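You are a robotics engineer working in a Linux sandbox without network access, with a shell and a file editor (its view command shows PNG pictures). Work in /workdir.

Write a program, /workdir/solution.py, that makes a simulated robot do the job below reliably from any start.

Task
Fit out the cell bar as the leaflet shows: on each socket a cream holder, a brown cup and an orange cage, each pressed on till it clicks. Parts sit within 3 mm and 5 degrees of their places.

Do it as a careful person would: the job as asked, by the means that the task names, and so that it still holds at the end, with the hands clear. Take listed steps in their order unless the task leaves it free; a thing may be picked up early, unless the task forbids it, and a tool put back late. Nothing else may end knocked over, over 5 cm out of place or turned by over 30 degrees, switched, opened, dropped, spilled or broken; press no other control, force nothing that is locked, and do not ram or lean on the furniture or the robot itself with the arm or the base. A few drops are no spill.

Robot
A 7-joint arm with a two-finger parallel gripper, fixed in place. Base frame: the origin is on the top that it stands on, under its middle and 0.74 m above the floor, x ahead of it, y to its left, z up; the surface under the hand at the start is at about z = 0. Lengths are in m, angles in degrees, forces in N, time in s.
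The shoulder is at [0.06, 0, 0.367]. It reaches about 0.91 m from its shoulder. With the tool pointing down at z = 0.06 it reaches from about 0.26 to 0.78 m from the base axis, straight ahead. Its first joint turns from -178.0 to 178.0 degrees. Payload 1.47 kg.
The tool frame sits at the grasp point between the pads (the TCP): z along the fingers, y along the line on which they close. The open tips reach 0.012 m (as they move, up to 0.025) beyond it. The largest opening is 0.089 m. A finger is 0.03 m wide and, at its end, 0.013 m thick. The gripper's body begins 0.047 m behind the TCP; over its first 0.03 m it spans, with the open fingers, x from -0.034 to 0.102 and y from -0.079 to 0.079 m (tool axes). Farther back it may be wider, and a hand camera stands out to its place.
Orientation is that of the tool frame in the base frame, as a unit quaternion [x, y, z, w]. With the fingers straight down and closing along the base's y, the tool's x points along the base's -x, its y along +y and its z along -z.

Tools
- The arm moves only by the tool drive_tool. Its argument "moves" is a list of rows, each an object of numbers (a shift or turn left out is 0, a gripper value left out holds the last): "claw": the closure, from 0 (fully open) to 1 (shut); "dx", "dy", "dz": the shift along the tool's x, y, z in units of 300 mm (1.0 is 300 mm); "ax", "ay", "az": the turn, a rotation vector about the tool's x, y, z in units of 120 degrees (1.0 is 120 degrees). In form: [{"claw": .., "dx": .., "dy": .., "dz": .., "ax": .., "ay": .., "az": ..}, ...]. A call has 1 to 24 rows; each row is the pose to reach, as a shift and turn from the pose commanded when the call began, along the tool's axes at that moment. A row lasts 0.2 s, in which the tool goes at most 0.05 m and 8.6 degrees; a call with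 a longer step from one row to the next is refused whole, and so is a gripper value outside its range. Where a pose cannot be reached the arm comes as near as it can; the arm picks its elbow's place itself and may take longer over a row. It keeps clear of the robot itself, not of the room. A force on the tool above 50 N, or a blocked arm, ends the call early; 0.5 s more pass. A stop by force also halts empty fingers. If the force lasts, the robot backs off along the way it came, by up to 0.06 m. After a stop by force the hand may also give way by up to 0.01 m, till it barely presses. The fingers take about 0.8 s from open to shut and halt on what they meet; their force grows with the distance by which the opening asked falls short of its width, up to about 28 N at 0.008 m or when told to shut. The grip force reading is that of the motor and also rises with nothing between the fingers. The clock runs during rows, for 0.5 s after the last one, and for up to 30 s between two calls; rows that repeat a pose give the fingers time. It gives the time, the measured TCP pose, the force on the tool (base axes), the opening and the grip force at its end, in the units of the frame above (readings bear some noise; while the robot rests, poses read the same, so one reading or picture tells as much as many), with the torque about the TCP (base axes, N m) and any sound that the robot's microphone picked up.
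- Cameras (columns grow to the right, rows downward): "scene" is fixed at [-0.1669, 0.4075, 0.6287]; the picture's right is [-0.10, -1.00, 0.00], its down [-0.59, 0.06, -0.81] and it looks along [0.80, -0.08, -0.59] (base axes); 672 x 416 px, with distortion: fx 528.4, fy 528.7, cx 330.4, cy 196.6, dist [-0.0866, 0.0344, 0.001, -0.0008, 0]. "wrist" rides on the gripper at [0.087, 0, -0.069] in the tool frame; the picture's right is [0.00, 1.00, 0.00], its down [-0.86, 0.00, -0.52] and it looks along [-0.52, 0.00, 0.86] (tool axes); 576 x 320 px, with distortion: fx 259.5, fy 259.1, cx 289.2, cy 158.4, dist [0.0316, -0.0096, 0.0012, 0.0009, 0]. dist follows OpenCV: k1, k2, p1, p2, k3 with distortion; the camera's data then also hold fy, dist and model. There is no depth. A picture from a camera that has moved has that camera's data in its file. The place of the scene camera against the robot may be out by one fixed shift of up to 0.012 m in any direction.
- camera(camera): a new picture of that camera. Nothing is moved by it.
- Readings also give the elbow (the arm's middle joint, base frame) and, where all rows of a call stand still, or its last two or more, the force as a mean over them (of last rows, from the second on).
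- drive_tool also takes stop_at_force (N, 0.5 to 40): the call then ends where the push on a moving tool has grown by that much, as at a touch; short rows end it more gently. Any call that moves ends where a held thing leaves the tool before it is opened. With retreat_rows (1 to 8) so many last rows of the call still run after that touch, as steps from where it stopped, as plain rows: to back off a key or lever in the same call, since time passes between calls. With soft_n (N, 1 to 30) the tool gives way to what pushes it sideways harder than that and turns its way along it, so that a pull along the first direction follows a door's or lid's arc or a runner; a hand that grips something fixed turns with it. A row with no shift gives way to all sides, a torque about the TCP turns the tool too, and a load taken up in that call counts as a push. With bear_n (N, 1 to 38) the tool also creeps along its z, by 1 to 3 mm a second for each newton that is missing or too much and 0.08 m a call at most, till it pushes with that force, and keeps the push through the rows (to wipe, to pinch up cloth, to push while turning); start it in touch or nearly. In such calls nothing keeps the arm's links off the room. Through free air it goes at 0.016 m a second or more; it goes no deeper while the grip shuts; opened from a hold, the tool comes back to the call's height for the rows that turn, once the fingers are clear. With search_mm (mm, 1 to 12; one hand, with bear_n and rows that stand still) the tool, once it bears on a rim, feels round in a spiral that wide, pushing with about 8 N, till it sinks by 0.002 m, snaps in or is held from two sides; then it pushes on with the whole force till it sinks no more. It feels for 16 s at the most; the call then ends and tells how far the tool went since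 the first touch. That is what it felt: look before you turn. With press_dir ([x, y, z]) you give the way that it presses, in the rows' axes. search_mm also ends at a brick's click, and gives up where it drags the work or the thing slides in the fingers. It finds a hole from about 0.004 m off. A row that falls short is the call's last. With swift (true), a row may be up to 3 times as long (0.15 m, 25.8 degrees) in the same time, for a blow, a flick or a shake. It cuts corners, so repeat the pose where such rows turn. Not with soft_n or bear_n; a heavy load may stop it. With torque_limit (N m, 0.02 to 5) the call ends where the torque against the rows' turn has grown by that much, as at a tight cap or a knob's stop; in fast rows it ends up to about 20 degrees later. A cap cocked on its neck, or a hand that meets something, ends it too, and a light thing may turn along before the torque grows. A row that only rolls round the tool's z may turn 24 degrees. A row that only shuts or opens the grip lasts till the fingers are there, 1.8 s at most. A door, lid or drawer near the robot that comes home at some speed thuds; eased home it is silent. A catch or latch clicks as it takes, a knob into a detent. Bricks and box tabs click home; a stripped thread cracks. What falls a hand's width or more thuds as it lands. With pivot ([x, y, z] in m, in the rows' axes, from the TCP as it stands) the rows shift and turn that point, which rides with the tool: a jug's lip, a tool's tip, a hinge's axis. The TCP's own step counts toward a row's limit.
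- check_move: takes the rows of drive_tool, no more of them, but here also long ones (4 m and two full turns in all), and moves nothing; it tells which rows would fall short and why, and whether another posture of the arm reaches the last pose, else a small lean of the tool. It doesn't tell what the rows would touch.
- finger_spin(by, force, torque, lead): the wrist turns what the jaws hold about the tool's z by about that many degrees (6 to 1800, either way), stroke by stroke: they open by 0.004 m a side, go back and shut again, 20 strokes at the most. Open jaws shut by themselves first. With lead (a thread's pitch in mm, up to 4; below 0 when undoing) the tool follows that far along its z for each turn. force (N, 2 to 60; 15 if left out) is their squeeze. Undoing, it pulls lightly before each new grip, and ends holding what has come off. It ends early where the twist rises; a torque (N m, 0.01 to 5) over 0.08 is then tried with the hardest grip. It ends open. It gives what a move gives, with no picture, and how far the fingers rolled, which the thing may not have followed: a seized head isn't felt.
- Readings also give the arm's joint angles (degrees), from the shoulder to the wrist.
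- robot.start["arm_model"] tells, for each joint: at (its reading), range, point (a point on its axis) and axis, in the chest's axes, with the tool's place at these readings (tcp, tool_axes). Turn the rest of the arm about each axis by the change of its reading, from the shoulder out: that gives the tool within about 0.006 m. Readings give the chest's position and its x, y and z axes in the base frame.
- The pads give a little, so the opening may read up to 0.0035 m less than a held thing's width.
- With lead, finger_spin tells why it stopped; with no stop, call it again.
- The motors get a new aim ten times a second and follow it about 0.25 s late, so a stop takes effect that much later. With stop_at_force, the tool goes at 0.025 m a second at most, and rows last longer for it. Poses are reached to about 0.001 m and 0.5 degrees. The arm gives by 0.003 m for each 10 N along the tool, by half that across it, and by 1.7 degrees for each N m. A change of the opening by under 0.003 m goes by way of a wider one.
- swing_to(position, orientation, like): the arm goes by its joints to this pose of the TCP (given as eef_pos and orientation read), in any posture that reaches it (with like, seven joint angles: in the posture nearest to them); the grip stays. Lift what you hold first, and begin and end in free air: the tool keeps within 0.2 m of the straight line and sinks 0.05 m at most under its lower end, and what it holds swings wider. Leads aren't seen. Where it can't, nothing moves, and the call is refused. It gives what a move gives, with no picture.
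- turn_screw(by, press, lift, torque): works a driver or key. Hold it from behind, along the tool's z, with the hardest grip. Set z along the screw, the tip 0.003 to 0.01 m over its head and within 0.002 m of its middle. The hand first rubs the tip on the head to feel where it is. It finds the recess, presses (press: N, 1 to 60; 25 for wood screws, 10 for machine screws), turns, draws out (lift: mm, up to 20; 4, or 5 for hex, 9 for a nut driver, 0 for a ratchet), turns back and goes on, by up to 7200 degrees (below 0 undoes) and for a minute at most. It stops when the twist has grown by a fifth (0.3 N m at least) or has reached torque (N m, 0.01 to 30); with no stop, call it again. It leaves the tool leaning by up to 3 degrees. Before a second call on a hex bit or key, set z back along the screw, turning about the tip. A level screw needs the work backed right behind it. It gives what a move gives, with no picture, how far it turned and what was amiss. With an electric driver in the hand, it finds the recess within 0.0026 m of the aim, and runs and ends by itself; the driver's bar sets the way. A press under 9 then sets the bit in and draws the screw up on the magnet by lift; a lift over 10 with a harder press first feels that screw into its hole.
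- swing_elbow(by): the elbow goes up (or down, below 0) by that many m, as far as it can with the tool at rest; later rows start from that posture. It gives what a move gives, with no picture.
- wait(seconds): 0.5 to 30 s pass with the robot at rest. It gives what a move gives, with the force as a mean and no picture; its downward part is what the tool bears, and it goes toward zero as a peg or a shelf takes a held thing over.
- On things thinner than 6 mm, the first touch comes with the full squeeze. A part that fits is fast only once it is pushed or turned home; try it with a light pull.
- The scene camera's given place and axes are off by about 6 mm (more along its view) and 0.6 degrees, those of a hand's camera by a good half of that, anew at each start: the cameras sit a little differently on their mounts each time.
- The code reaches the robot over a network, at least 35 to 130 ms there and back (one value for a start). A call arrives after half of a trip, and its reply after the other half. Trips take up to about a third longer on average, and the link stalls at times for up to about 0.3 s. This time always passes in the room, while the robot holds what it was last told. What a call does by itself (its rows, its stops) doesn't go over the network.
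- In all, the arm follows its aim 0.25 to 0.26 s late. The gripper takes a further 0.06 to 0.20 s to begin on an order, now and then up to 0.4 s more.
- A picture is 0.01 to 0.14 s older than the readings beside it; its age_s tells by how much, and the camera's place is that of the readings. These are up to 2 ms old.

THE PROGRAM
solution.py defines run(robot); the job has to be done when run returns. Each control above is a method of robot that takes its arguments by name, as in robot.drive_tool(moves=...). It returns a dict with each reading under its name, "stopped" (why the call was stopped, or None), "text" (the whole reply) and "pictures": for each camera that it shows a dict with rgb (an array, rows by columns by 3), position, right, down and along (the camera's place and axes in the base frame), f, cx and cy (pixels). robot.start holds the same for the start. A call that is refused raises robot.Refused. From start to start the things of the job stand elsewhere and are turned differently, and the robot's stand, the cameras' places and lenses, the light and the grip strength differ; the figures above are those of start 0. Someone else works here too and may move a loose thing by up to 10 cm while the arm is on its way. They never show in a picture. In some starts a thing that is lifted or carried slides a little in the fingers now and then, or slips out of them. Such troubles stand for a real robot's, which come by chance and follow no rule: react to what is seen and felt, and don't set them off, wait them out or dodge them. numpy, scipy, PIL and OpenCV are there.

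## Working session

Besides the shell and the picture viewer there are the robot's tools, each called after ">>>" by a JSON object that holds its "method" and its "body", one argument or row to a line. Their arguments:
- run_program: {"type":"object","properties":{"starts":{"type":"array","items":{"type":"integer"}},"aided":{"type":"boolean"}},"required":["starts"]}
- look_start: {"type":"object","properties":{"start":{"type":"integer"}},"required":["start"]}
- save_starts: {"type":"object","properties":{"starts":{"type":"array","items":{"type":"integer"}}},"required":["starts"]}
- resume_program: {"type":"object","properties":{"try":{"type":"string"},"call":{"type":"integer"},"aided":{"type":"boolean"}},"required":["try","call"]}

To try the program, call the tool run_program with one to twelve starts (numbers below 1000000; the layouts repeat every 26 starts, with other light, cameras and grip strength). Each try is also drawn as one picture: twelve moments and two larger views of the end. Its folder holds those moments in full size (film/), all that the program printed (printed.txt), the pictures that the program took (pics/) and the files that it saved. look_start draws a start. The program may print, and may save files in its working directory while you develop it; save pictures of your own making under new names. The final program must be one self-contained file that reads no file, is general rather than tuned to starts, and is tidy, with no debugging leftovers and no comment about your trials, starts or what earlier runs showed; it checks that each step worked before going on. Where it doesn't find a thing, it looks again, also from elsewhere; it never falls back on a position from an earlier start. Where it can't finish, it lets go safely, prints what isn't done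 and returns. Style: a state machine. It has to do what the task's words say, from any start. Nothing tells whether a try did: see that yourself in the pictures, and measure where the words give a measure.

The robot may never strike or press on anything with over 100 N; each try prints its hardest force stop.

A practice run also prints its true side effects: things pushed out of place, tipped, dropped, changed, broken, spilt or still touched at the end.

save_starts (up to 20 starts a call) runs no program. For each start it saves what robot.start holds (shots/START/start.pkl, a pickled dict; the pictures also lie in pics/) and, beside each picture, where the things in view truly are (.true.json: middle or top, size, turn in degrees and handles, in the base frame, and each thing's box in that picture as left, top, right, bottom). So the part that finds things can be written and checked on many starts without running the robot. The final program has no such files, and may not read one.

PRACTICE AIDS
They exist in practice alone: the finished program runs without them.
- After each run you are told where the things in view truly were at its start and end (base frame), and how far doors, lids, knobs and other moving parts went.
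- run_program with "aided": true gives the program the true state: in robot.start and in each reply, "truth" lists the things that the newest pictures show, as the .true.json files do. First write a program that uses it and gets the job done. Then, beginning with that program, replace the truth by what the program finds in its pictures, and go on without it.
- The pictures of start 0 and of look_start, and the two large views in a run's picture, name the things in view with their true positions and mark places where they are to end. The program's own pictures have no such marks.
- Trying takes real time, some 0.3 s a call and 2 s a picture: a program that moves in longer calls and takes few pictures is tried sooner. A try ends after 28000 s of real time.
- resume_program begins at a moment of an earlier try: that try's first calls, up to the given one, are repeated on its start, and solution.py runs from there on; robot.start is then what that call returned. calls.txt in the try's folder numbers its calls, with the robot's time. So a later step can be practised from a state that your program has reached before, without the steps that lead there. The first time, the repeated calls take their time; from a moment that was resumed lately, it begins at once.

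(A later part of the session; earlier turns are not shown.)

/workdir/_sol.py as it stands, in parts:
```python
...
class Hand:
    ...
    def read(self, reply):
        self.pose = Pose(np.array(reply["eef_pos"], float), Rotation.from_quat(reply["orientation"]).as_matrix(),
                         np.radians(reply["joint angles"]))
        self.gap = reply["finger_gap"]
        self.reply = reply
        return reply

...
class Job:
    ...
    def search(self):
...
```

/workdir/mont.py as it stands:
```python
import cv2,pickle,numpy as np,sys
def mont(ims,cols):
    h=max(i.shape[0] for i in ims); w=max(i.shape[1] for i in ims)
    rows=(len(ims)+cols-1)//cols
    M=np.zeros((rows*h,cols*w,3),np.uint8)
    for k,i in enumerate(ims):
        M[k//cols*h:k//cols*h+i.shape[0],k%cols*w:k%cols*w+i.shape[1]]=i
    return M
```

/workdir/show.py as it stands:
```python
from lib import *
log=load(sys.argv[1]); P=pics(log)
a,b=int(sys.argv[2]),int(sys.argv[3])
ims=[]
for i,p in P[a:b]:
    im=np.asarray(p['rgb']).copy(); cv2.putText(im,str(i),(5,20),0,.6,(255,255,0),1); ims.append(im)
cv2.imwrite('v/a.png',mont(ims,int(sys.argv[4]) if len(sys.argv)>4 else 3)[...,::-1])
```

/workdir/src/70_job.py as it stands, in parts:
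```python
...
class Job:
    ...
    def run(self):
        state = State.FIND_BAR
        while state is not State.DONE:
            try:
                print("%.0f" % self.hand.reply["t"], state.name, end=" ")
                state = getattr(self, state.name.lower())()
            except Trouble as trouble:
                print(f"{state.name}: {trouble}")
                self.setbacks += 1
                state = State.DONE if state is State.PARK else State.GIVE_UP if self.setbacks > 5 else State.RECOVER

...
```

View /workdir/v/a.png

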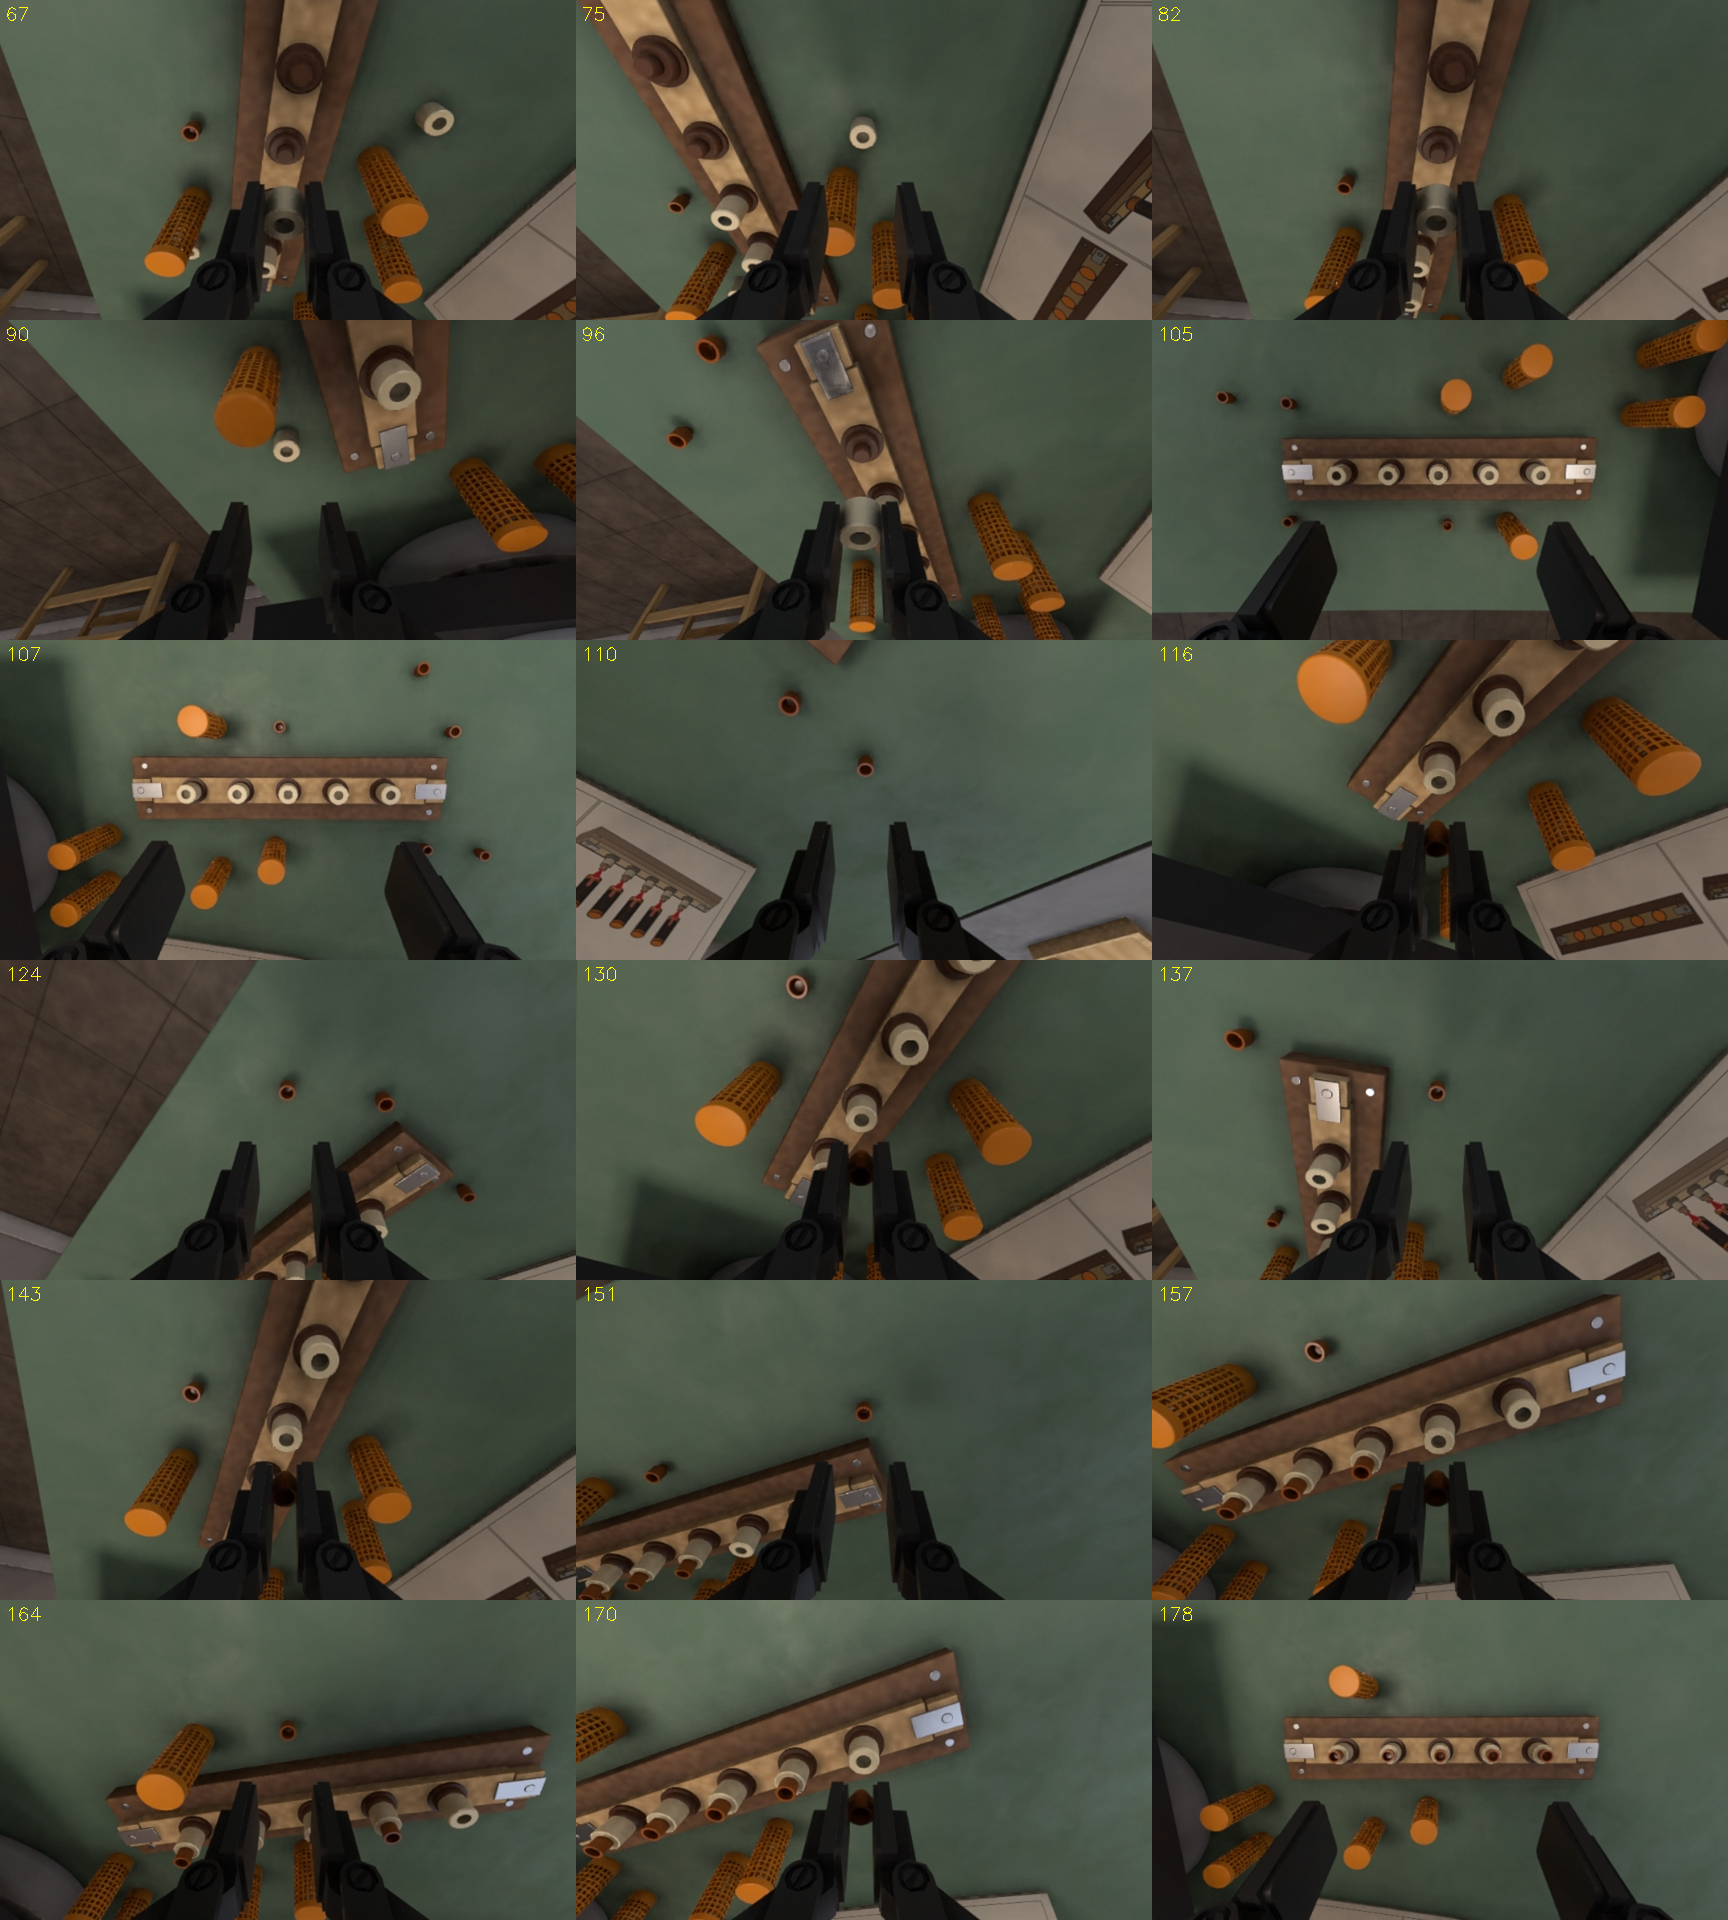

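```bash
cd /workdir && cat > exp/rec.py <<'E'


import pickle as _pickle, time as _time, io as _io, contextlib as _ctx, re as _re, traceback as _tb
class _Recorder:
    def __init__(self, robot):
        self._r = robot; self.start = robot.start; self.Refused = robot.Refused; self.log = [('start', {}, robot.start)]
    def __getattr__(self, name):
        f = getattr(self._r, name)
        def call(**kw):
            try:
                rep = f(**kw)
            except self.Refused as e:
                self.log.append((name, kw, {'refused': str(e)})); raise
            self.log.append((name, kw, rep)); return rep
        return call
_run = run
def run(robot):
    global _rec
    _rec = rec = _Recorder(robot); t = _time.time(); c = _time.process_time(); out = _io.StringIO()
    try:
        with _ctx.redirect_stdout(out):
            _run(rec)
    finally:
        _pickle.dump(rec.log, open('log.pkl', 'wb')); open('dbg.txt', 'w').write(out.getvalue())
        print('\n'.join(m[:160] for m in _re.findall(r'(?:[A-Z_]{4,}: |!!|[Nn]ot done).*', out.getvalue())[:12]))
        print('real %.0f s cpu %.0f s' % (_time.time() - t, _time.process_time() - c))
E
sed -i 's/print("%.0f" % self.hand.reply\["t"\], state.name, end=" ")/print("#%d" % len(_rec.log), state.name, end=" ")/' src/70_job.py; cat src/*.py exp/rec.py > solution.py; python -c "import solution"; du -sh runs/009_start5/*; df -h /workdir | tail -1
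```

```text
8.0K	runs/009_start5/calls.txt
2.8M	runs/009_start5/film
1.3M	runs/009_start5/film.png
28M	runs/009_start5/log.pkl
11M	runs/009_start5/pics
4.0K	runs/009_start5/printed.txt
56K	runs/009_start5/solution.py
/dev/vda        252G  1.6G   80G   2% /
```

>>> {"method": "run_program", "body": {
  "starts": [0,7,16,21,2,13]
}}

```text
start 0: the program ran to its end; ended at 433 s after 254 calls; force stops 0; side effects: none; picture: runs/010_start0/film.png
truly, at the start (base frame, m): cup holder middle [0.545, 0.38, 0.008], turned -24.0 degrees; cell cup middle [0.585, 0.393, 0.008], turned 147.0 degrees; queen cage middle [0.468, 0.134, 0.034], turned 178.0 degrees; cup holder middle [0.549, 0.428, 0.008], turned -23.0 degrees; cell cup middle [0.586, 0.333, 0.008], turned -85.0 degrees; queen cage middle [0.639, 0.41, 0.034], turned 154.0 degrees; cup holder middle [0.708, 0.154, 0.008], turned 67.0 degrees; cell cup middle [0.37, 0.38, 0.008], turned -106.0 degrees; queen cage middle [0.709, 0.233, 0.034], turned -163.0 degrees; cup holder middle [0.412, 0.351, 0.008], turned 153.0 degrees; cell cup middle [0.337, 0.17, 0.008], turned 132.0 degrees; queen cage middle [0.402, 0.225, 0.034], turned -94.0 degrees; cup holder middle [0.31, 0.398, 0.008], turned -125.0 degrees; cell cup middle [0.468, 0.358, 0.008], turned 25.0 degrees; queen cage middle [0.38, 0.141, 0.034], turned -126.0 degrees
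truly, at the end (base frame, m): queen cage middle [0.54, 0.275, 0.065], turned -173.0 degrees; queen cage middle [0.49, 0.275, 0.065], turned 154.0 degrees; queen cage middle [0.44, 0.275, 0.065], turned -124.0 degrees; queen cage middle [0.59, 0.275, 0.065], turned -54.0 degrees; queen cage middle [0.39, 0.275, 0.065], turned -106.0 degrees; cell bar leaflet middle [0.573, -0.059, 0.133], turned -172.0 degrees

real 333 s cpu 37 s

start 7: the program ran to its end; ended at 461 s after 270 calls; force stops 0; side effects: none; picture: runs/010_start7/film.png
truly, at the start (base frame, m): cup holder middle [0.629, 0.089, 0.008], turned -30.0 degrees; cell cup middle [0.431, -0.054, 0.008], turned -35.0 degrees; queen cage middle [0.445, 0.17, 0.034], turned -166.0 degrees; cup holder middle [0.595, 0.215, 0.008], turned -54.0 degrees; cell cup middle [0.669, 0.092, 0.008], turned -100.0 degrees; queen cage middle [0.372, -0.01, 0.034], turned -177.0 degrees; cup holder middle [0.477, 0.228, 0.008], turned -175.0 degrees; cell cup middle [0.589, 0.169, 0.008], turned 86.0 degrees; queen cage middle [0.473, -0.028, 0.034], turned -122.0 degrees; cup holder middle [0.175, 0.252, 0.008], turned 149.0 degrees; cell cup middle [0.304, 0.205, 0.008], turned -118.0 degrees; queen cage middle [0.565, -0.079, 0.034], turned -105.0 degrees; cup holder middle [0.535, 0.154, 0.008], turned -173.0 degrees; cell cup middle [0.16, 0.036, 0.008], turned 10.0 degrees; queen cage middle [0.358, -0.063, 0.034], turned 159.0 degrees; cell bar leaflet middle [0.442, -0.266, 0.133], turned -166.0 degrees
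truly, at the end (base frame, m): queen cage middle [0.39, 0.075, 0.065], turned -175.0 degrees; queen cage middle [0.49, 0.075, 0.065], turned -165.0 degrees; queen cage middle [0.34, 0.075, 0.065], turned -102.0 degrees; queen cage middle [0.29, 0.075, 0.065], turned 25.0 degrees; queen cage middle [0.44, 0.075, 0.065], turned -170.0 degrees; cell bar leaflet middle [0.442, -0.266, 0.133], turned -166.0 degrees

real 352 s cpu 44 s

start 16: the program ran to its end; ended at 509 s after 285 calls; force stops 0; side effects: none; picture: runs/010_start16/film.png
truly, at the start (base frame, m): cup holder middle [0.42, -0.222, 0.008], turned 16.0 degrees; cell cup middle [0.533, -0.136, 0.008], turned -72.0 degrees; queen cage middle [0.593, -0.052, 0.034], turned 0.0 degrees; cup holder middle [0.449, 0.009, 0.008], turned 126.0 degrees; cell cup middle [0.327, -0.136, 0.008], turned 26.0 degrees; queen cage middle [0.261, 0.037, 0.034], turned 42.0 degrees; cup holder middle [0.27, -0.152, 0.008], turned 111.0 degrees; cell cup middle [0.208, 0.015, 0.008], turned -10.0 degrees; queen cage middle [0.456, 0.054, 0.034], turned -168.0 degrees; cup holder middle [0.543, -0.085, 0.008], turned 14.0 degrees; cell cup middle [0.097, -0.15, 0.008], turned -164.0 degrees; queen cage middle [0.432, -0.152, 0.034], turned 89.0 degrees; cup holder middle [0.341, -0.014, 0.008], turned 30.0 degrees; cell cup middle [0.236, -0.241, 0.008], turned 1.0 degrees; queen cage middle [0.37, -0.2, 0.034], turned -14.0 degrees
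truly, at the end (base frame, m): queen cage middle [0.24, -0.075, 0.065], turned 47.0 degrees; queen cage middle [0.29, -0.075, 0.065], turned 16.0 degrees; queen cage middle [0.44, -0.075, 0.065], turned 172.0 degrees; queen cage middle [0.34, -0.075, 0.065], turned 98.0 degrees; queen cage middle [0.39, -0.075, 0.065], turned 5.0 degrees; cell bar leaflet middle [0.325, -0.404, 0.133], turned 176.0 degrees

real 403 s cpu 55 s

start 21: the program ran to its end; ended at 481 s after 281 calls; force stops 0; side effects: none; picture: runs/010_start21/film.png
truly, at the start (base frame, m): cup holder middle [0.764, 0.27, 0.008], turned -140.0 degrees; cell cup middle [0.801, 0.37, 0.008], turned 21.0 degrees; queen cage middle [0.277, 0.157, 0.034], turned -43.0 degrees; cup holder middle [0.248, 0.346, 0.008], turned 43.0 degrees; cell cup middle [0.356, 0.36, 0.008], turned 116.0 degrees; queen cage middle [0.657, 0.127, 0.034], turned 19.0 degrees; cup holder middle [0.608, 0.407, 0.008], turned 74.0 degrees; cell cup middle [0.44, 0.423, 0.008], turned -64.0 degrees; queen cage middle [0.549, 0.409, 0.034], turned 13.0 degrees; cup holder middle [0.331, 0.183, 0.008], turned -94.0 degrees; cell cup middle [0.288, 0.363, 0.008], turned 128.0 degrees; queen cage middle [0.467, 0.218, 0.034], turned -148.0 degrees; cup holder middle [0.46, 0.366, 0.008], turned -44.0 degrees; cell cup middle [0.389, 0.385, 0.008], turned -88.0 degrees; queen cage middle [0.491, 0.138, 0.034], turned 155.0 degrees
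truly, at the end (base frame, m): queen cage middle [0.54, 0.275, 0.065], turned -44.0 degrees; queen cage middle [0.39, 0.275, 0.065], turned 49.0 degrees; queen cage middle [0.44, 0.275, 0.065], turned 34.0 degrees; queen cage middle [0.59, 0.275, 0.065], turned -107.0 degrees; queen cage middle [0.49, 0.275, 0.065], turned 171.0 degrees; cell bar leaflet middle [0.545, -0.04, 0.133], turned 175.0 degrees
TAKE: the fingers closed to 0.0001 m, not on a cup
real 347 s cpu 42 s

start 2: the program ran to its end; ended at 442 s after 254 calls; force stops 0; side effects: none; picture: runs/010_start2/film.png
truly, at the start (base frame, m): cup holder middle [0.4, -0.165, 0.008], turned 106.0 degrees; cell cup middle [0.542, -0.171, 0.008], turned 106.0 degrees; queen cage middle [0.566, 0.072, 0.034], turned 57.0 degrees; cup holder middle [0.544, -0.11, 0.008], turned -92.0 degrees; cell cup middle [0.461, 0.071, 0.008], turned 21.0 degrees; queen cage middle [0.383, -0.078, 0.034], turned 127.0 degrees; cup holder middle [0.274, 0.097, 0.008], turned 162.0 degrees; cell cup middle [0.27, 0.049, 0.008], turned 110.0 degrees; queen cage middle [0.458, -0.168, 0.034], turned 171.0 degrees; cup holder middle [0.352, -0.166, 0.008], turned -96.0 degrees; queen cage middle [0.388, 0.068, 0.034], turned 132.0 degrees; cup holder middle [0.332, 0.102, 0.008], turned 99.0 degrees; cell cup middle [0.193, 0.11, 0.008], turned -166.0 degrees; queen cage middle [0.29, -0.188, 0.034], turned 171.0 degrees; cell bar leaflet middle [0.411, -0.333, 0.133], turned -180.0 degrees
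truly, at the end (base frame, m): queen cage middle [0.24, -0.025, 0.065], turned -23.0 degrees; queen cage middle [0.44, -0.025, 0.065], turned 87.0 degrees; queen cage middle [0.39, -0.025, 0.065], turned -122.0 degrees; queen cage middle [0.29, -0.025, 0.065], turned 112.0 degrees; queen cage middle [0.34, -0.025, 0.065], turned -159.0 degrees; cell bar leaflet middle [0.411, -0.333, 0.133], turned -180.0 degrees

real 341 s cpu 45 s

start 13: the program ran to its end; ended at 479 s after 283 calls; force stops 0; side effects: none; picture: runs/010_start13/film.png
truly, at the start (base frame, m): cup holder middle [0.651, 0.031, 0.008], turned 173.0 degrees; cell cup middle [0.693, 0.032, 0.008], turned -148.0 degrees; queen cage middle [0.303, -0.078, 0.034], turned -61.0 degrees; cup holder middle [0.692, 0.144, 0.008], turned -1.0 degrees; cell cup middle [0.35, 0.081, 0.008], turned 162.0 degrees; queen cage middle [0.417, -0.094, 0.034], turned 97.0 degrees; cup holder middle [0.382, 0.127, 0.008], turned -12.0 degrees; cell cup middle [0.428, 0.169, 0.008], turned 108.0 degrees; queen cage middle [0.515, 0.076, 0.034], turned -46.0 degrees; cup holder middle [0.289, 0.149, 0.008], turned 33.0 degrees; cell cup middle [0.202, -0.001, 0.008], turned 20.0 degrees; queen cage middle [0.639, -0.04, 0.034], turned 54.0 degrees; cup holder middle [0.421, 0.102, 0.008], turned -75.0 degrees; cell cup middle [0.353, -0.139, 0.008], turned -82.0 degrees; queen cage middle [0.208, 0.115, 0.034], turned 80.0 degrees
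truly, at the end (base frame, m): queen cage middle [0.44, 0.025, 0.065], turned -31.0 degrees; queen cage middle [0.34, 0.025, 0.065], turned 117.0 degrees; queen cage middle [0.54, 0.025, 0.065], turned -55.0 degrees; queen cage middle [0.39, 0.025, 0.065], turned 84.0 degrees; queen cage middle [0.49, 0.025, 0.065], turned 41.0 degrees; cell bar leaflet middle [0.474, -0.278, 0.133], turned -179.0 degrees
TAKE: the fingers closed to 0.0000 m, not on a holder
real 350 s cpu 45 s
```

```bash
cd /workdir && cat > summ.py <<'E'
import re,sys,glob,numpy as np
for d in sorted(glob.glob(f'runs/{sys.argv[1]}_*')):
    try: t=open(d+'/dbg.txt').read()
    except FileNotFoundError: continue
    M=[[float(x) for x in m.split()] for m in re.findall(r'miss \[([^\]]*)\]',t)]
    M=np.array(M).reshape(-1,3)
    print(d,len(M),'miss min',M.min(0) if len(M) else '','max',M.max(0) if len(M) else '',re.findall(r'miss (0\.\d+)',t),re.findall(r'\[\d, \d, \d\]',t)[:1])
    for l in t.split('\n'):
        m=re.search(r'miss \[([^\]]*)\]',l)
        if (m and np.abs([float(x) for x in m.group(1).split()]).max()>1.5) or re.search(r'NOT THERE|[A-Z]: |!!|SEARCH|None',l): print('    ',l[:260])
E
python summ.py 010
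```

```text
runs/010_start0 15 miss min [-0.6 -0.7 -0.2] max [0.5 0.8 0.9] ['0.12'] ['[5, 5, 5]']
runs/010_start13 15 miss min [-0.6 -0.7 -0.5] max [1.2 0.8 0.6] ['0.14'] ['[5, 5, 5]']
        holder [0.381 0.126] -> 0 tilt 0 cost 0.6 #19 APPROACH (0.4) #22 TAKE TAKE: the fingers closed to 0.0000 m, not on a holder
        cup [ 0.201 -0.001] -> None tilt -30 cost 6.6 #167 APPROACH (0.7) #169 TAKE gap 11.8 load [-0.4  0.8 -0.2] #174 CARRY #176 PUT_DOWN #179 LET_GO #181 CHOOSE 
        cage [0.515 0.075] -> 2 tilt 0 cost 0.3 #229 APPROACH NOT THERE
        cage [0.207 0.114] -> 3 tilt -20 cost 5.4 #246 APPROACH (0.6) #248 TAKE gap 26.3 load [ 0.3  0.  -0.4] #253 CARRY #255 PRESS miss [-0.6  0.5  0.3] snap [-0.0005, -0.0001, -0.0007] stopped in row 16: it sank and #259 LET_GO #261 CHOOSE #261 SEARCH #265 CHOOS
runs/010_start16 15 miss min [-1.3 -0.3 -0.4] max [-0.   1.6  0.9] ['0.20'] ['[5, 4, 5]']
        cup [ 0.324 -0.136] -> 2 tilt 0 cost 0.3 #128 APPROACH (2.1) #130 TAKE gap 12.2 load [ 0.5 -0.8 -0.6] #135 CARRY #137 PRESS miss [-0.2  1.6 -0.1] snap [0.0, 0.0008, -0.0012] stopped in row 8: it sank and  #141 LET_GO #143 CHOOSE 
        cup [ 0.097 -0.15 ] -> None tilt -30 cost 6.4 #143 APPROACH (0.6) #145 TAKE gap 11.9 load [-0.1 -0.1  0.2] #150 CARRY #152 PUT_DOWN #156 LET_GO #158 CHOOSE 
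        cage [0.261 0.038] -> None tilt -20 cost 4.1 #172 APPROACH (3.0) #175 TAKE gap 26.8 load [-0.1 -0.2 -0.4] #180 CARRY #182 PUT_DOWN #186 LET_GO #188 CHOOSE 
        cage [0.455 0.038] -> 4 tilt 0 cost 0.0 #264 APPROACH NOT THERE
runs/010_start2 15 miss min [-1.4 -1.3 -0.7] max [ 1.1 -0.4  0.6] ['0.16'] ['[5, 5, 5]']
runs/010_start21 15 miss min [-0.3 -0.3 -0.4] max [1.7 0.8 6.8] ['0.13'] ['[5, 5, 5]']
        holder [0.608 0.406] -> 2 tilt 0 cost 0.2 #48 APPROACH (1.0) #50 TAKE gap 18.8 load [0.7 0.3 0.2] #55 CARRY #57 PRESS miss [1.7 0.5 6.8] snap [0.0002, 0.0001, -0.0036] stopped in row 21: it sank and #61 LET_GO #63 CHOOSE 
        cup [0.355 0.36 ] -> 2 tilt 0 cost 0.1 #128 APPROACH (0.8) #130 TAKE TAKE: the fingers closed to 0.0001 m, not on a cup
        cup [0.8   0.369] -> None tilt 40 cost 8.8 #169 APPROACH (0.3) #171 TAKE gap 11.6 load [-0.3 -0.5  0.1] #175 CARRY #177 PUT_DOWN #181 LET_GO #183 CHOOSE 
runs/010_start7 15 miss min [-0.3  0.1 -2.6] max [0.9 0.7 0.7] ['0.13'] ['[5, 5, 5]']
        cup [0.158 0.036] -> None tilt -30 cost 7.4 #156 APPROACH (1.4) #158 TAKE gap 11.9 load [-0.4  1.  -0.6] #163 CARRY #165 PUT_DOWN #169 LET_GO #171 CHOOSE 
        cage [0.444 0.17 ] -> 2 tilt 0 cost 0.0 #221 APPROACH (1.6) #223 TAKE gap 26.0 load [ 0.3  0.6 -0.3] #228 CARRY #230 PRESS miss [ 0.   0.4 -2.6] snap [-0.0006, 0.0002, -0.0006] stopped in row 16: it sank and #234 LET_GO #236 CHOOSE 
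        cage [ 0.372 -0.011] -> 4 tilt 0 cost 0.0 #251 APPROACH (1.6) #253 TAKE gap 25.8 load [ 0.1 -0.4 -0.3] #258 CARRY #260 PRESS miss [-0.3  0.7 -2.4] snap [0.0002, 0.0004, -0.0007] stopped in row 16: it sank and #264 LET_GO #266 CHOOSE #266 INSPECT #271 PARK 
```

>>> {"method": "run_program", "body": {
  "starts": [1,3,4,6,8,9,10,11]
}}

```text
start 1: the program ran to its end; ended at 510 s after 287 calls; force stops 0; side effects: none; picture: runs/011_start1/film.png
truly, at the start (base frame, m): cup holder middle [0.727, 0.408, 0.008], turned -29.0 degrees; cell cup middle [0.504, 0.346, 0.008], turned -90.0 degrees; queen cage middle [0.575, 0.421, 0.034], turned -47.0 degrees; cup holder middle [0.712, 0.223, 0.008], turned -45.0 degrees; cell cup middle [0.694, 0.358, 0.008], turned -71.0 degrees; queen cage middle [0.477, 0.176, 0.034], turned -67.0 degrees; cup holder middle [0.536, 0.195, 0.008], turned 75.0 degrees; cell cup middle [0.552, 0.362, 0.008], turned 153.0 degrees; queen cage middle [0.776, 0.253, 0.034], turned 101.0 degrees; cup holder middle [0.625, 0.203, 0.008], turned -37.0 degrees; cell cup middle [0.514, 0.379, 0.008], turned 39.0 degrees; queen cage middle [0.347, 0.165, 0.034], turned 172.0 degrees; cell cup middle [0.418, 0.39, 0.008], turned 80.0 degrees; queen cage middle [0.358, 0.409, 0.034], turned -47.0 degrees; cell bar leaflet middle [0.401, -0.032, 0.133], turned -166.0 degrees
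truly, at the end (base frame, m): queen cage middle [0.59, 0.275, 0.065], turned -57.0 degrees; queen cage middle [0.39, 0.275, 0.065], turned -46.0 degrees; queen cage middle [0.49, 0.275, 0.065], turned 82.0 degrees; queen cage middle [0.44, 0.275, 0.065], turned -169.0 degrees; queen cage middle [0.54, 0.275, 0.065], turned -56.0 degrees; cell bar leaflet middle [0.401, -0.032, 0.133], turned -166.0 degrees
TAKE: the fingers closed to 0.0002 m, not on a holder
real 387 s cpu 49 s

start 3: the program ran to its end; ended at 430 s after 254 calls; force stops 0; side effects: none; picture: runs/011_start3/film.png
truly, at the start (base frame, m): cup holder middle [0.38, -0.66, 0.008], turned -177.0 degrees; cell cup middle [0.135, -0.462, 0.008], turned -3.0 degrees; queen cage middle [0.097, -0.665, 0.034], turned -62.0 degrees; cup holder middle [0.335, -0.625, 0.008], turned -132.0 degrees; cell cup middle [0.239, -0.186, 0.008], turned -106.0 degrees; queen cage middle [0.317, -0.359, 0.034], turned 66.0 degrees; cup holder middle [0.347, -0.539, 0.008], turned -141.0 degrees; cell cup middle [0.263, -0.711, 0.008], turned 151.0 degrees; queen cage middle [0.201, -0.211, 0.034], turned -93.0 degrees; cup holder middle [0.36, -0.49, 0.008], turned -154.0 degrees; cell cup middle [0.098, -0.489, 0.008], turned -171.0 degrees; queen cage middle [0.071, -0.403, 0.034], turned 80.0 degrees; cup holder middle [0.095, -0.194, 0.008], turned 89.0 degrees; cell cup middle [0.31, -0.434, 0.008], turned -139.0 degrees; queen cage middle [0.389, -0.348, 0.034], turned -32.0 degrees; cell bar leaflet middle [-0.103, -0.406, 0.133], turned 89.0 degrees
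truly, at the end (base frame, m): queen cage middle [0.225, -0.44, 0.065], turned -32.0 degrees; queen cage middle [0.225, -0.39, 0.065], turned 76.0 degrees; queen cage middle [0.225, -0.54, 0.065], turned -114.0 degrees; queen cage middle [0.225, -0.34, 0.065], turned 103.0 degrees; queen cage middle [0.225, -0.49, 0.065], turned -62.0 degrees; cell bar leaflet middle [-0.103, -0.406, 0.133], turned 89.0 degrees

real 349 s cpu 39 s

start 4: the program ran to its end; ended at 445 s after 265 calls; force stops 0; side effects: none; picture: runs/011_start4/film.png
truly, at the start (base frame, m): cup holder middle [0.734, 0.254, 0.008], turned 170.0 degrees; cell cup middle [0.681, 0.326, 0.008], turned 153.0 degrees; queen cage middle [0.649, 0.369, 0.034], turned -97.0 degrees; cup holder middle [0.323, 0.211, 0.008], turned 130.0 degrees; cell cup middle [0.578, 0.113, 0.008], turned -76.0 degrees; queen cage middle [0.249, 0.183, 0.034], turned 63.0 degrees; cup holder middle [0.66, 0.162, 0.008], turned 159.0 degrees; cell cup middle [0.603, 0.349, 0.008], turned 171.0 degrees; queen cage middle [0.43, 0.186, 0.034], turned -122.0 degrees; cup holder middle [0.428, 0.36, 0.008], turned -105.0 degrees; cell cup middle [0.446, 0.109, 0.008], turned 80.0 degrees; queen cage middle [0.518, 0.19, 0.034], turned 94.0 degrees; cup holder middle [0.319, 0.365, 0.008], turned 5.0 degrees; cell cup middle [0.474, 0.204, 0.008], turned 75.0 degrees; queen cage middle [0.566, 0.182, 0.034], turned 162.0 degrees; cell bar leaflet middle [0.552, -0.064, 0.133], turned -171.0 degrees
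truly, at the end (base frame, m): queen cage middle [0.39, 0.275, 0.065], turned -87.0 degrees; queen cage middle [0.59, 0.275, 0.065], turned 42.0 degrees; queen cage middle [0.44, 0.275, 0.065], turned -92.0 degrees; queen cage middle [0.49, 0.275, 0.065], turned 104.0 degrees; queen cage middle [0.54, 0.275, 0.065], turned 172.0 degrees; cell bar leaflet middle [0.552, -0.064, 0.133], turned -171.0 degrees
TAKE: the fingers closed to 0.0000 m, not on a holder
real 336 s cpu 38 s

start 6: the program crashed; ended at 211 s after 104 calls; force stops 0; side effects: cell holder2 is still touched; picture: runs/011_start6/film.png
truly, at the start (base frame, m): cup holder middle [0.504, 0.123, 0.008], turned 72.0 degrees; cell cup middle [0.447, 0.296, 0.008], turned -104.0 degrees; queen cage middle [0.702, 0.346, 0.034], turned 158.0 degrees; cup holder middle [0.202, 0.215, 0.008], turned -87.0 degrees; cell cup middle [0.364, 0.353, 0.008], turned -167.0 degrees; queen cage middle [0.713, 0.186, 0.034], turned -140.0 degrees; cup holder middle [0.378, 0.173, 0.008], turned 165.0 degrees; cell cup middle [0.687, 0.089, 0.008], turned -109.0 degrees; queen cage middle [0.501, 0.344, 0.034], turned -142.0 degrees; cup holder middle [0.614, 0.361, 0.008], turned 91.0 degrees; cell cup middle [0.671, 0.202, 0.008], turned 177.0 degrees; queen cage middle [0.365, 0.119, 0.034], turned 157.0 degrees; cup holder middle [0.676, 0.294, 0.008], turned 35.0 degrees; cell cup middle [0.304, 0.115, 0.008], turned -20.0 degrees; queen cage middle [0.422, 0.34, 0.034], turned -54.0 degrees; cell bar leaflet middle [0.504, -0.113, 0.133], turned -179.0 degrees
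truly, at the end (base frame, m): cup holder middle [0.34, 0.225, 0.044], turned 173.0 degrees; cell cup middle [0.447, 0.296, 0.008], turned -104.0 degrees; queen cage middle [0.702, 0.346, 0.034], turned 158.0 degrees; cup holder middle [0.544, 0.227, 0.052], turned 19.0 degrees; cell cup middle [0.364, 0.353, 0.008], turned -167.0 degrees; queen cage middle [0.718, 0.188, 0.034], turned -138.0 degrees; cup holder middle [0.49, 0.225, 0.045], turned 165.0 degrees; cell cup middle [0.687, 0.089, 0.008], turned -109.0 degrees; queen cage middle [0.501, 0.344, 0.034], turned -142.0 degrees; cup holder middle [0.39, 0.225, 0.045], turned 91.0 degrees; cell cup middle [0.671, 0.202, 0.008], turned 177.0 degrees; queen cage middle [0.365, 0.119, 0.034], turned 157.0 degrees; cup holder middle [0.44, 0.225, 0.044], turned 55.0 degrees; cell cup middle [0.304, 0.115, 0.008], turned -20.0 degrees; queen cage middle [0.422, 0.34, 0.034], turned -54.0 degrees; cell bar leaflet middle [0.504, -0.113, 0.133], turned -179.0 degrees
CARRY: the holder has slipped out of the fingers
real 188 s cpu 29 s
Traceback (most recent call last):
  File "solution.py", line 1184, in run
    _run(rec)
    ~~~~^^^^^
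  File "solution.py", line 1162, in run
    Job(robot).run()
    ~~~~~~~~~~~~~~^^
  File "solution.py", line 968, in run
    state = getattr(self, state.name.lower())()
  File "solution.py", line 1111, in press
    print("miss", (1000 * miss).round(1), reply.get("heard"), reply.get("the tool went since the first touch"), reply["stopped"][:30], end=" ")
                                                                                                                ~~~~~~~~~~~~~~~~^^^^^
TypeError: 'NoneType' object is not subscriptable

start 8: the program ran to its end; ended at 427 s after 255 calls; force stops 0; side effects: none; picture: runs/011_start8/film.png
truly, at the start (base frame, m): cup holder middle [0.368, 0.198, 0.008], turned 51.0 degrees; cell cup middle [0.386, 0.436, 0.008], turned 78.0 degrees; queen cage middle [0.617, 0.411, 0.034], turned -124.0 degrees; cup holder middle [0.324, 0.2, 0.008], turned -53.0 degrees; cell cup middle [0.215, 0.432, 0.008], turned 168.0 degrees; queen cage middle [0.303, 0.405, 0.034], turned 146.0 degrees; cup holder middle [0.466, 0.188, 0.008], turned 34.0 degrees; cell cup middle [0.587, 0.268, 0.008], turned 26.0 degrees; queen cage middle [0.484, 0.356, 0.034], turned -66.0 degrees; cup holder middle [0.432, 0.108, 0.008], turned 123.0 degrees; cell cup middle [0.353, 0.369, 0.008], turned -122.0 degrees; queen cage middle [0.317, 0.112, 0.034], turned -17.0 degrees; cup holder middle [0.264, 0.205, 0.008], turned 33.0 degrees; cell cup middle [0.492, 0.088, 0.008], turned 91.0 degrees; queen cage middle [0.548, 0.132, 0.034], turned 59.0 degrees; cell bar leaflet middle [0.397, -0.056, 0.133], turned 176.0 degrees
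truly, at the end (base frame, m): queen cage middle [0.29, 0.275, 0.065], turned -114.0 degrees; queen cage middle [0.34, 0.275, 0.065], turned 156.0 degrees; queen cage middle [0.44, 0.275, 0.065], turned -66.0 degrees; queen cage middle [0.49, 0.275, 0.065], turned -7.0 degrees; queen cage middle [0.39, 0.275, 0.065], turned 89.0 degrees; cell bar leaflet middle [0.397, -0.056, 0.133], turned 176.0 degrees

real 332 s cpu 38 s

start 9: the program ran to its end; ended at 436 s after 253 calls; force stops 0; side effects: none; picture: runs/011_start9/film.png
truly, at the start (base frame, m): cup holder middle [0.677, 0.205, 0.008], turned -38.0 degrees; cell cup middle [0.401, 0.236, 0.008], turned -37.0 degrees; queen cage middle [0.451, -0.047, 0.034], turned -56.0 degrees; cup holder middle [0.606, -0.006, 0.008], turned 115.0 degrees; cell cup middle [0.542, -0.052, 0.008], turned 2.0 degrees; queen cage middle [0.215, 0.063, 0.034], turned 80.0 degrees; cup holder middle [0.647, 0.044, 0.008], turned -135.0 degrees; cell cup middle [0.32, -0.041, 0.008], turned 69.0 degrees; queen cage middle [0.331, 0.181, 0.034], turned -21.0 degrees; cup holder middle [0.632, 0.175, 0.008], turned -55.0 degrees; cell cup middle [0.407, 0.135, 0.008], turned 13.0 degrees; queen cage middle [0.442, 0.007, 0.034], turned 7.0 degrees; cup holder middle [0.472, 0.223, 0.008], turned 137.0 degrees; cell cup middle [0.65, 0.114, 0.008], turned 128.0 degrees; queen cage middle [0.364, -0.035, 0.034], turned -13.0 degrees
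truly, at the end (base frame, m): queen cage middle [0.44, 0.075, 0.065], turned -36.0 degrees; queen cage middle [0.54, 0.075, 0.065], turned 60.0 degrees; queen cage middle [0.34, 0.075, 0.065], turned -41.0 degrees; queen cage middle [0.49, 0.075, 0.065], turned 16.0 degrees; queen cage middle [0.39, 0.075, 0.065], turned 87.0 degrees; cell bar leaflet middle [0.508, -0.226, 0.133], turned -173.0 degrees

real 327 s cpu 36 s

start 10: the program ran to its end; ended at 440 s after 253 calls; force stops 0; side effects: none; picture: runs/011_start10/film.png
truly, at the start (base frame, m): cup holder middle [0.315, 0.177, 0.008], turned -26.0 degrees; cell cup middle [0.403, 0.182, 0.008], turned -18.0 degrees; queen cage middle [0.466, 0.165, 0.034], turned 147.0 degrees; cup holder middle [0.421, -0.022, 0.008], turned -163.0 degrees; cell cup middle [0.328, -0.067, 0.008], turned 94.0 degrees; queen cage middle [0.586, 0.224, 0.034], turned -32.0 degrees; cup holder middle [0.437, -0.066, 0.008], turned 53.0 degrees; cell cup middle [0.55, -0.002, 0.008], turned -146.0 degrees; queen cage middle [0.661, 0.063, 0.034], turned 105.0 degrees; cup holder middle [0.365, 0.195, 0.008], turned 72.0 degrees; cell cup middle [0.602, -0.055, 0.008], turned 87.0 degrees; queen cage middle [0.368, -0.109, 0.034], turned -12.0 degrees; cup holder middle [0.606, 0.166, 0.008], turned -140.0 degrees; cell cup middle [0.473, 0.028, 0.008], turned -25.0 degrees; queen cage middle [0.3, -0.013, 0.034], turned 131.0 degrees; cell bar leaflet middle [0.338, -0.255, 0.133], turned -180.0 degrees
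truly, at the end (base frame, m): queen cage middle [0.44, 0.075, 0.065], turned 137.0 degrees; queen cage middle [0.39, 0.075, 0.065], turned 39.0 degrees; queen cage middle [0.34, 0.075, 0.065], turned 115.0 degrees; queen cage middle [0.49, 0.075, 0.065], turned 18.0 degrees; queen cage middle [0.54, 0.075, 0.065], turned 141.0 degrees; cell bar leaflet middle [0.338, -0.255, 0.133], turned -180.0 degrees

real 357 s cpu 39 s

start 11: the program did not end by itself; ended at 26554 s after 13962 calls; force stops 0; side effects: none; picture: runs/011_start11/film.png
truly, at the start (base frame, m): cup holder middle [0.451, 0.059, 0.008], turned -140.0 degrees; cell cup middle [0.373, 0.102, 0.008], turned 57.0 degrees; queen cage middle [0.467, -0.024, 0.034], turned -7.0 degrees; cup holder middle [0.633, 0.062, 0.008], turned -169.0 degrees; cell cup middle [0.625, -0.01, 0.008], turned -99.0 degrees; queen cage middle [0.369, 0.017, 0.034], turned -76.0 degrees; cup holder middle [0.202, -0.179, 0.008], turned -62.0 degrees; cell cup middle [0.489, -0.203, 0.008], turned 166.0 degrees; queen cage middle [0.293, 0.003, 0.034], turned 82.0 degrees; cup holder middle [0.539, -0.237, 0.008], turned 125.0 degrees; cell cup middle [0.539, 0.062, 0.008], turned 99.0 degrees; queen cage middle [0.649, -0.054, 0.034], turned -9.0 degrees; cup holder middle [0.527, -0.02, 0.008], turned 120.0 degrees; cell cup middle [0.338, -0.147, 0.008], turned -57.0 degrees; queen cage middle [0.563, -0.188, 0.034], turned -175.0 degrees
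truly, at the end (base frame, m): cup holder middle [0.39, -0.075, 0.045], turned -160.0 degrees; cell cup middle [0.373, 0.102, 0.008], turned 57.0 degrees; queen cage middle [0.467, -0.024, 0.034], turned -7.0 degrees; cup holder middle [0.34, -0.075, 0.045], turned 72.0 degrees; cell cup middle [0.625, -0.01, 0.008], turned -99.0 degrees; queen cage middle [0.369, 0.017, 0.034], turned -76.0 degrees; cup holder middle [0.44, -0.075, 0.044], turned -33.0 degrees; cell cup middle [0.489, -0.203, 0.008], turned 166.0 degrees; queen cage middle [0.293, 0.003, 0.034], turned 82.0 degrees; cup holder middle [0.49, -0.075, 0.045], turned 138.0 degrees; cell cup middle [0.539, 0.062, 0.008], turned 99.0 degrees; queen cage middle [0.649, -0.054, 0.034], turned -9.0 degrees; cup holder middle [0.527, -0.02, 0.008], turned 120.0 degrees; cell cup middle [0.338, -0.147, 0.008], turned -57.0 degrees; queen cage middle [0.563, -0.188, 0.034], turned -175.0 degrees
```

```bash
cd /workdir; ls -la runs/011_start11 | head -20; du -sh runs/011_start11; sed -n 78,110p runs/011_start11/calls.txt | cut -c1-200; python summ.py 011; tail -5 runs/011_start6/dbg.txt
```

```text
total 2244
drwxr-xr-x  4 agent agent    4096 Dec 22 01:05 .
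drwxr-xr-x 29 agent agent    4096 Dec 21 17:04 ..
-rw-r--r--  1 agent agent  318538 Jan  1  1970 calls.txt
drwxr-xr-x  2 agent agent    4096 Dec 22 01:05 film
-rw-r--r--  1 agent agent 1428117 Jan  1  1970 film.png
drwxr-xr-x  2 agent agent  475136 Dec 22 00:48 pics
-rw-r--r--  1 agent agent       0 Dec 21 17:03 printed.txt
-rw-r--r--  1 agent agent   56801 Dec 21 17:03 solution.py
1.5G	runs/011_start11
78 146.9 s swing_to
79 148.6 s swing_to
80 148.8 s camera
81 150.9 s swing_to
82 151.0 s camera
83 153.2 s swing_to
84 153.4 s camera
85 157.6 s drive_tool
86 158.6 s drive_tool
87 159.6 s drive_tool
88 160.8 s drive_tool
89 162.7 s drive_tool
90 164.1 s swing_to
91 164.2 s camera
92 166.4 s drive_tool
93 167.4 s drive_tool
94 168.5 s drive_tool
95 171.6 s drive_tool
96 172.9 s drive_tool
97 174.3 s drive_tool
98 178.1 s swing_to
99 179.9 s swing_to
100 180.0 s camera
101 182.0 s swing_to
102 182.1 s camera
103 187.8 s swing_to
104 187.9 s camera
105 190.0 s swing_to
106 190.1 s camera
107 195.0 s swing_to
108 195.2 s camera
109 197.2 s swing_to
110 197.3 s camera
runs/011_start1 15 miss min [-0.4 -0.9 -0.7] max [0.8 0.2 0.9] ['0.16'] ['[5, 5, 5]']
        holder [0.712 0.224] -> 1 tilt 0 cost 0.1 #34 APPROACH (0.8) #36 TAKE TAKE: the fingers closed to 0.0002 m, not on a holder
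        holder [0.727 0.408] -> 3 tilt 20 cost 4.3 #75 APPROACH (0.9) #77 TAKE gap 18.6 load [-0.3 -0.3  0.4] #81 CARRY #83 PRESS miss [0.6 0.1 0.4] snap [-0.0003, -0.0001, -0.0044] stopped in row 16: it sank and #87 LET_GO #89 CHOOSE #89 SEARCH #91 CHOOSE 
        cage [0.777 0.253] -> None tilt 20 cost 4.2 #93 APPROACH (0.3) #96 TAKE gap 26.2 load [ 0.2 -0.5  0.7] #101 CARRY #103 PUT_DOWN #107 LET_GO #109 CHOOSE 
runs/011_start10 15 miss min [-0.9 -0.8 -0.2] max [1.5 1.9 1.1] ['0.22'] ['[5, 5, 5]']
        cup [0.474 0.029] -> 4 tilt 0 cost 5.2 #154 APPROACH (2.1) #156 TAKE gap 11.6 load [-0.2 -0.4 -0.1] #160 CARRY #162 PRESS miss [ 0.4  1.9 -0.1] snap [-0.0002, 0.002, -0.005] stopped in row 10: it sank and #166 LET_GO #168 CHOOSE #168 INSPECT #173 CHOOSE 
        cage [ 0.371 -0.094] -> 2 tilt 0 cost 0.0 #203 APPROACH NOT THERE
runs/011_start3 15 miss min [-0.8 -0.6 -0.3] max [0.8 1.3 1.2] ['0.16'] ['[5, 5, 5]']
runs/011_start4 15 miss min [-0.6 -1.2 -1. ] max [1.3 0.3 0.7] ['0.14'] ['[5, 5, 5]']
        holder [0.32  0.365] -> 0 tilt 0 cost 0.6 #19 APPROACH (0.6) #22 TAKE TAKE: the fingers closed to 0.0000 m, not on a holder
runs/011_start6 4 miss min [-0.5 -0.2 -0.2] max [-0.1  0.6  1.5] ['0.13'] ['[5, 5, 5]']
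        holder [0.203 0.215] -> 3 tilt 0 cost 1.1 #64 APPROACH (0.9) #66 TAKE gap 18.8 load [-0.2  0.1 -0.4] #70 CARRY CARRY: the holder has slipped out of the fingers
        holder [0.378 0.173] -> 3 tilt 0 cost 2.3 #77 APPROACH (0.7) #80 TAKE gap 18.6 load [-0.1  0.4 -0. ] #84 CARRY #86 PRESS miss [-0.4  0.5  1.5] snap [-0.0001, 0.0, -0.0029] stopped in row 17: it sank and #89 LET_GO #91 CHOOSE #91 SEARCH #93 CHOOSE 
runs/011_start8 15 miss min [-0.4 -0.7 -0.3] max [1.1 0.7 0.7] ['0.13'] ['[5, 5, 5]']
runs/011_start9 15 miss min [-0.5 -0.5 -0.1] max [0.6 0.6 0.7] ['0.15'] ['[5, 5, 5]']
   holder [0.675 0.294] -> 2 tilt 0 cost 0.5 #50 APPROACH (1.1) #52 TAKE gap 18.9 load [ 0.9  0.5 -0.2] #57 CARRY #59 PRESS miss [-0.1  0.6 -0.2] snap [0.0001, 0.0001, -0.0041] stopped in row 16: it sank and #62 LET_GO #64 CHOOSE 
   holder [0.203 0.215] -> 3 tilt 0 cost 1.1 #64 APPROACH (0.9) #66 TAKE gap 18.8 load [-0.2  0.1 -0.4] #70 CARRY CARRY: the holder has slipped out of the fingers
#72 RECOVER #77 CHOOSE 
   holder [0.378 0.173] -> 3 tilt 0 cost 2.3 #77 APPROACH (0.7) #80 TAKE gap 18.6 load [-0.1  0.4 -0. ] #84 CARRY #86 PRESS miss [-0.4  0.5  1.5] snap [-0.0001, 0.0, -0.0029] stopped in row 17: it sank and #89 LET_GO #91 CHOOSE #91 SEARCH #93 CHOOSE 
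   holder [0.671 0.18 ] -> 4 tilt 0 cost 5.3 #93 APPROACH (2.3) #95 TAKE gap 16.2 load [-0.5  0.1 -0.2] #100 CARRY #102 PRESS 
```

```bash
cd /workdir
cd runs/011_start11/pics; ls | sort -V | sed -n 30,70p | tr '\n' ' '; ls | sort -V | tail -n +90 | xargs rm -f; cd /workdir; python - <<'E'
import glob,cv2,re
from mont import mont
F=sorted(glob.glob('runs/011_start11/pics/*wrist.png'),key=lambda f:int(re.findall(r'(\d+)_wrist',f)[0]))
print(F[16:28])
cv2.imwrite('v/a.png',mont([cv2.imread(f) for f in F[17:26]],3))
E
python - <<'E'
p='/workdir/exp/rec.py'; s=open(p).read()
s=s.replace("""        def call(**kw):
""","""        def call(**kw):
            if len(self.log) > 700 or _time.time() - self.t0 > 1000:
                raise SystemExit('DEV CAP')
""").replace("self._r = robot;","self._r = robot; self.t0 = _time.time();")
open(p,'w').write(s)
E
sed 's#v/a.png#v/b.png#' show.py > show2.py; python show2.py 011_start6 13 28
```

```text
063_wrist.png 069_wrist.json 069_wrist.png 070_scene.json 070_scene.png 073_wrist.json 073_wrist.png 077_wrist.json 077_wrist.png 079_wrist.json 079_wrist.png 088_wrist.json 088_wrist.png 099_wrist.json 099_wrist.png 101_wrist.json 101_wrist.png 103_wrist.json 103_wrist.png 111_wrist.json 111_wrist.png 122_wrist.json 122_wrist.png 124_wrist.json 124_wrist.png 127_wrist.json 127_wrist.png 129_wrist.json 129_wrist.png 131_wrist.json 131_wrist.png 133_wrist.json 133_wrist.png 136_wrist.json 136_wrist.png 138_wrist.json 138_wrist.png 140_wrist.json 140_wrist.png 142_wrist.json 142_wrist.png ['runs/011_start11/pics/077_wrist.png', 'runs/011_start11/pics/079_wrist.png', 'runs/011_start11/pics/088_wrist.png', 'runs/011_start11/pics/099_wrist.png', 'runs/011_start11/pics/101_wrist.png', 'runs/011_start11/pics/103_wrist.png', 'runs/011_start11/pics/111_wrist.png',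 'runs/011_start11/pics/122_wrist.png', 'runs/011_start11/pics/124_wrist.png', 'runs/011_start11/pics/127_wrist.png', 'runs/011_start11/pics/129_wrist.png', 'runs/011_start11/pics/131_wrist.png']
```

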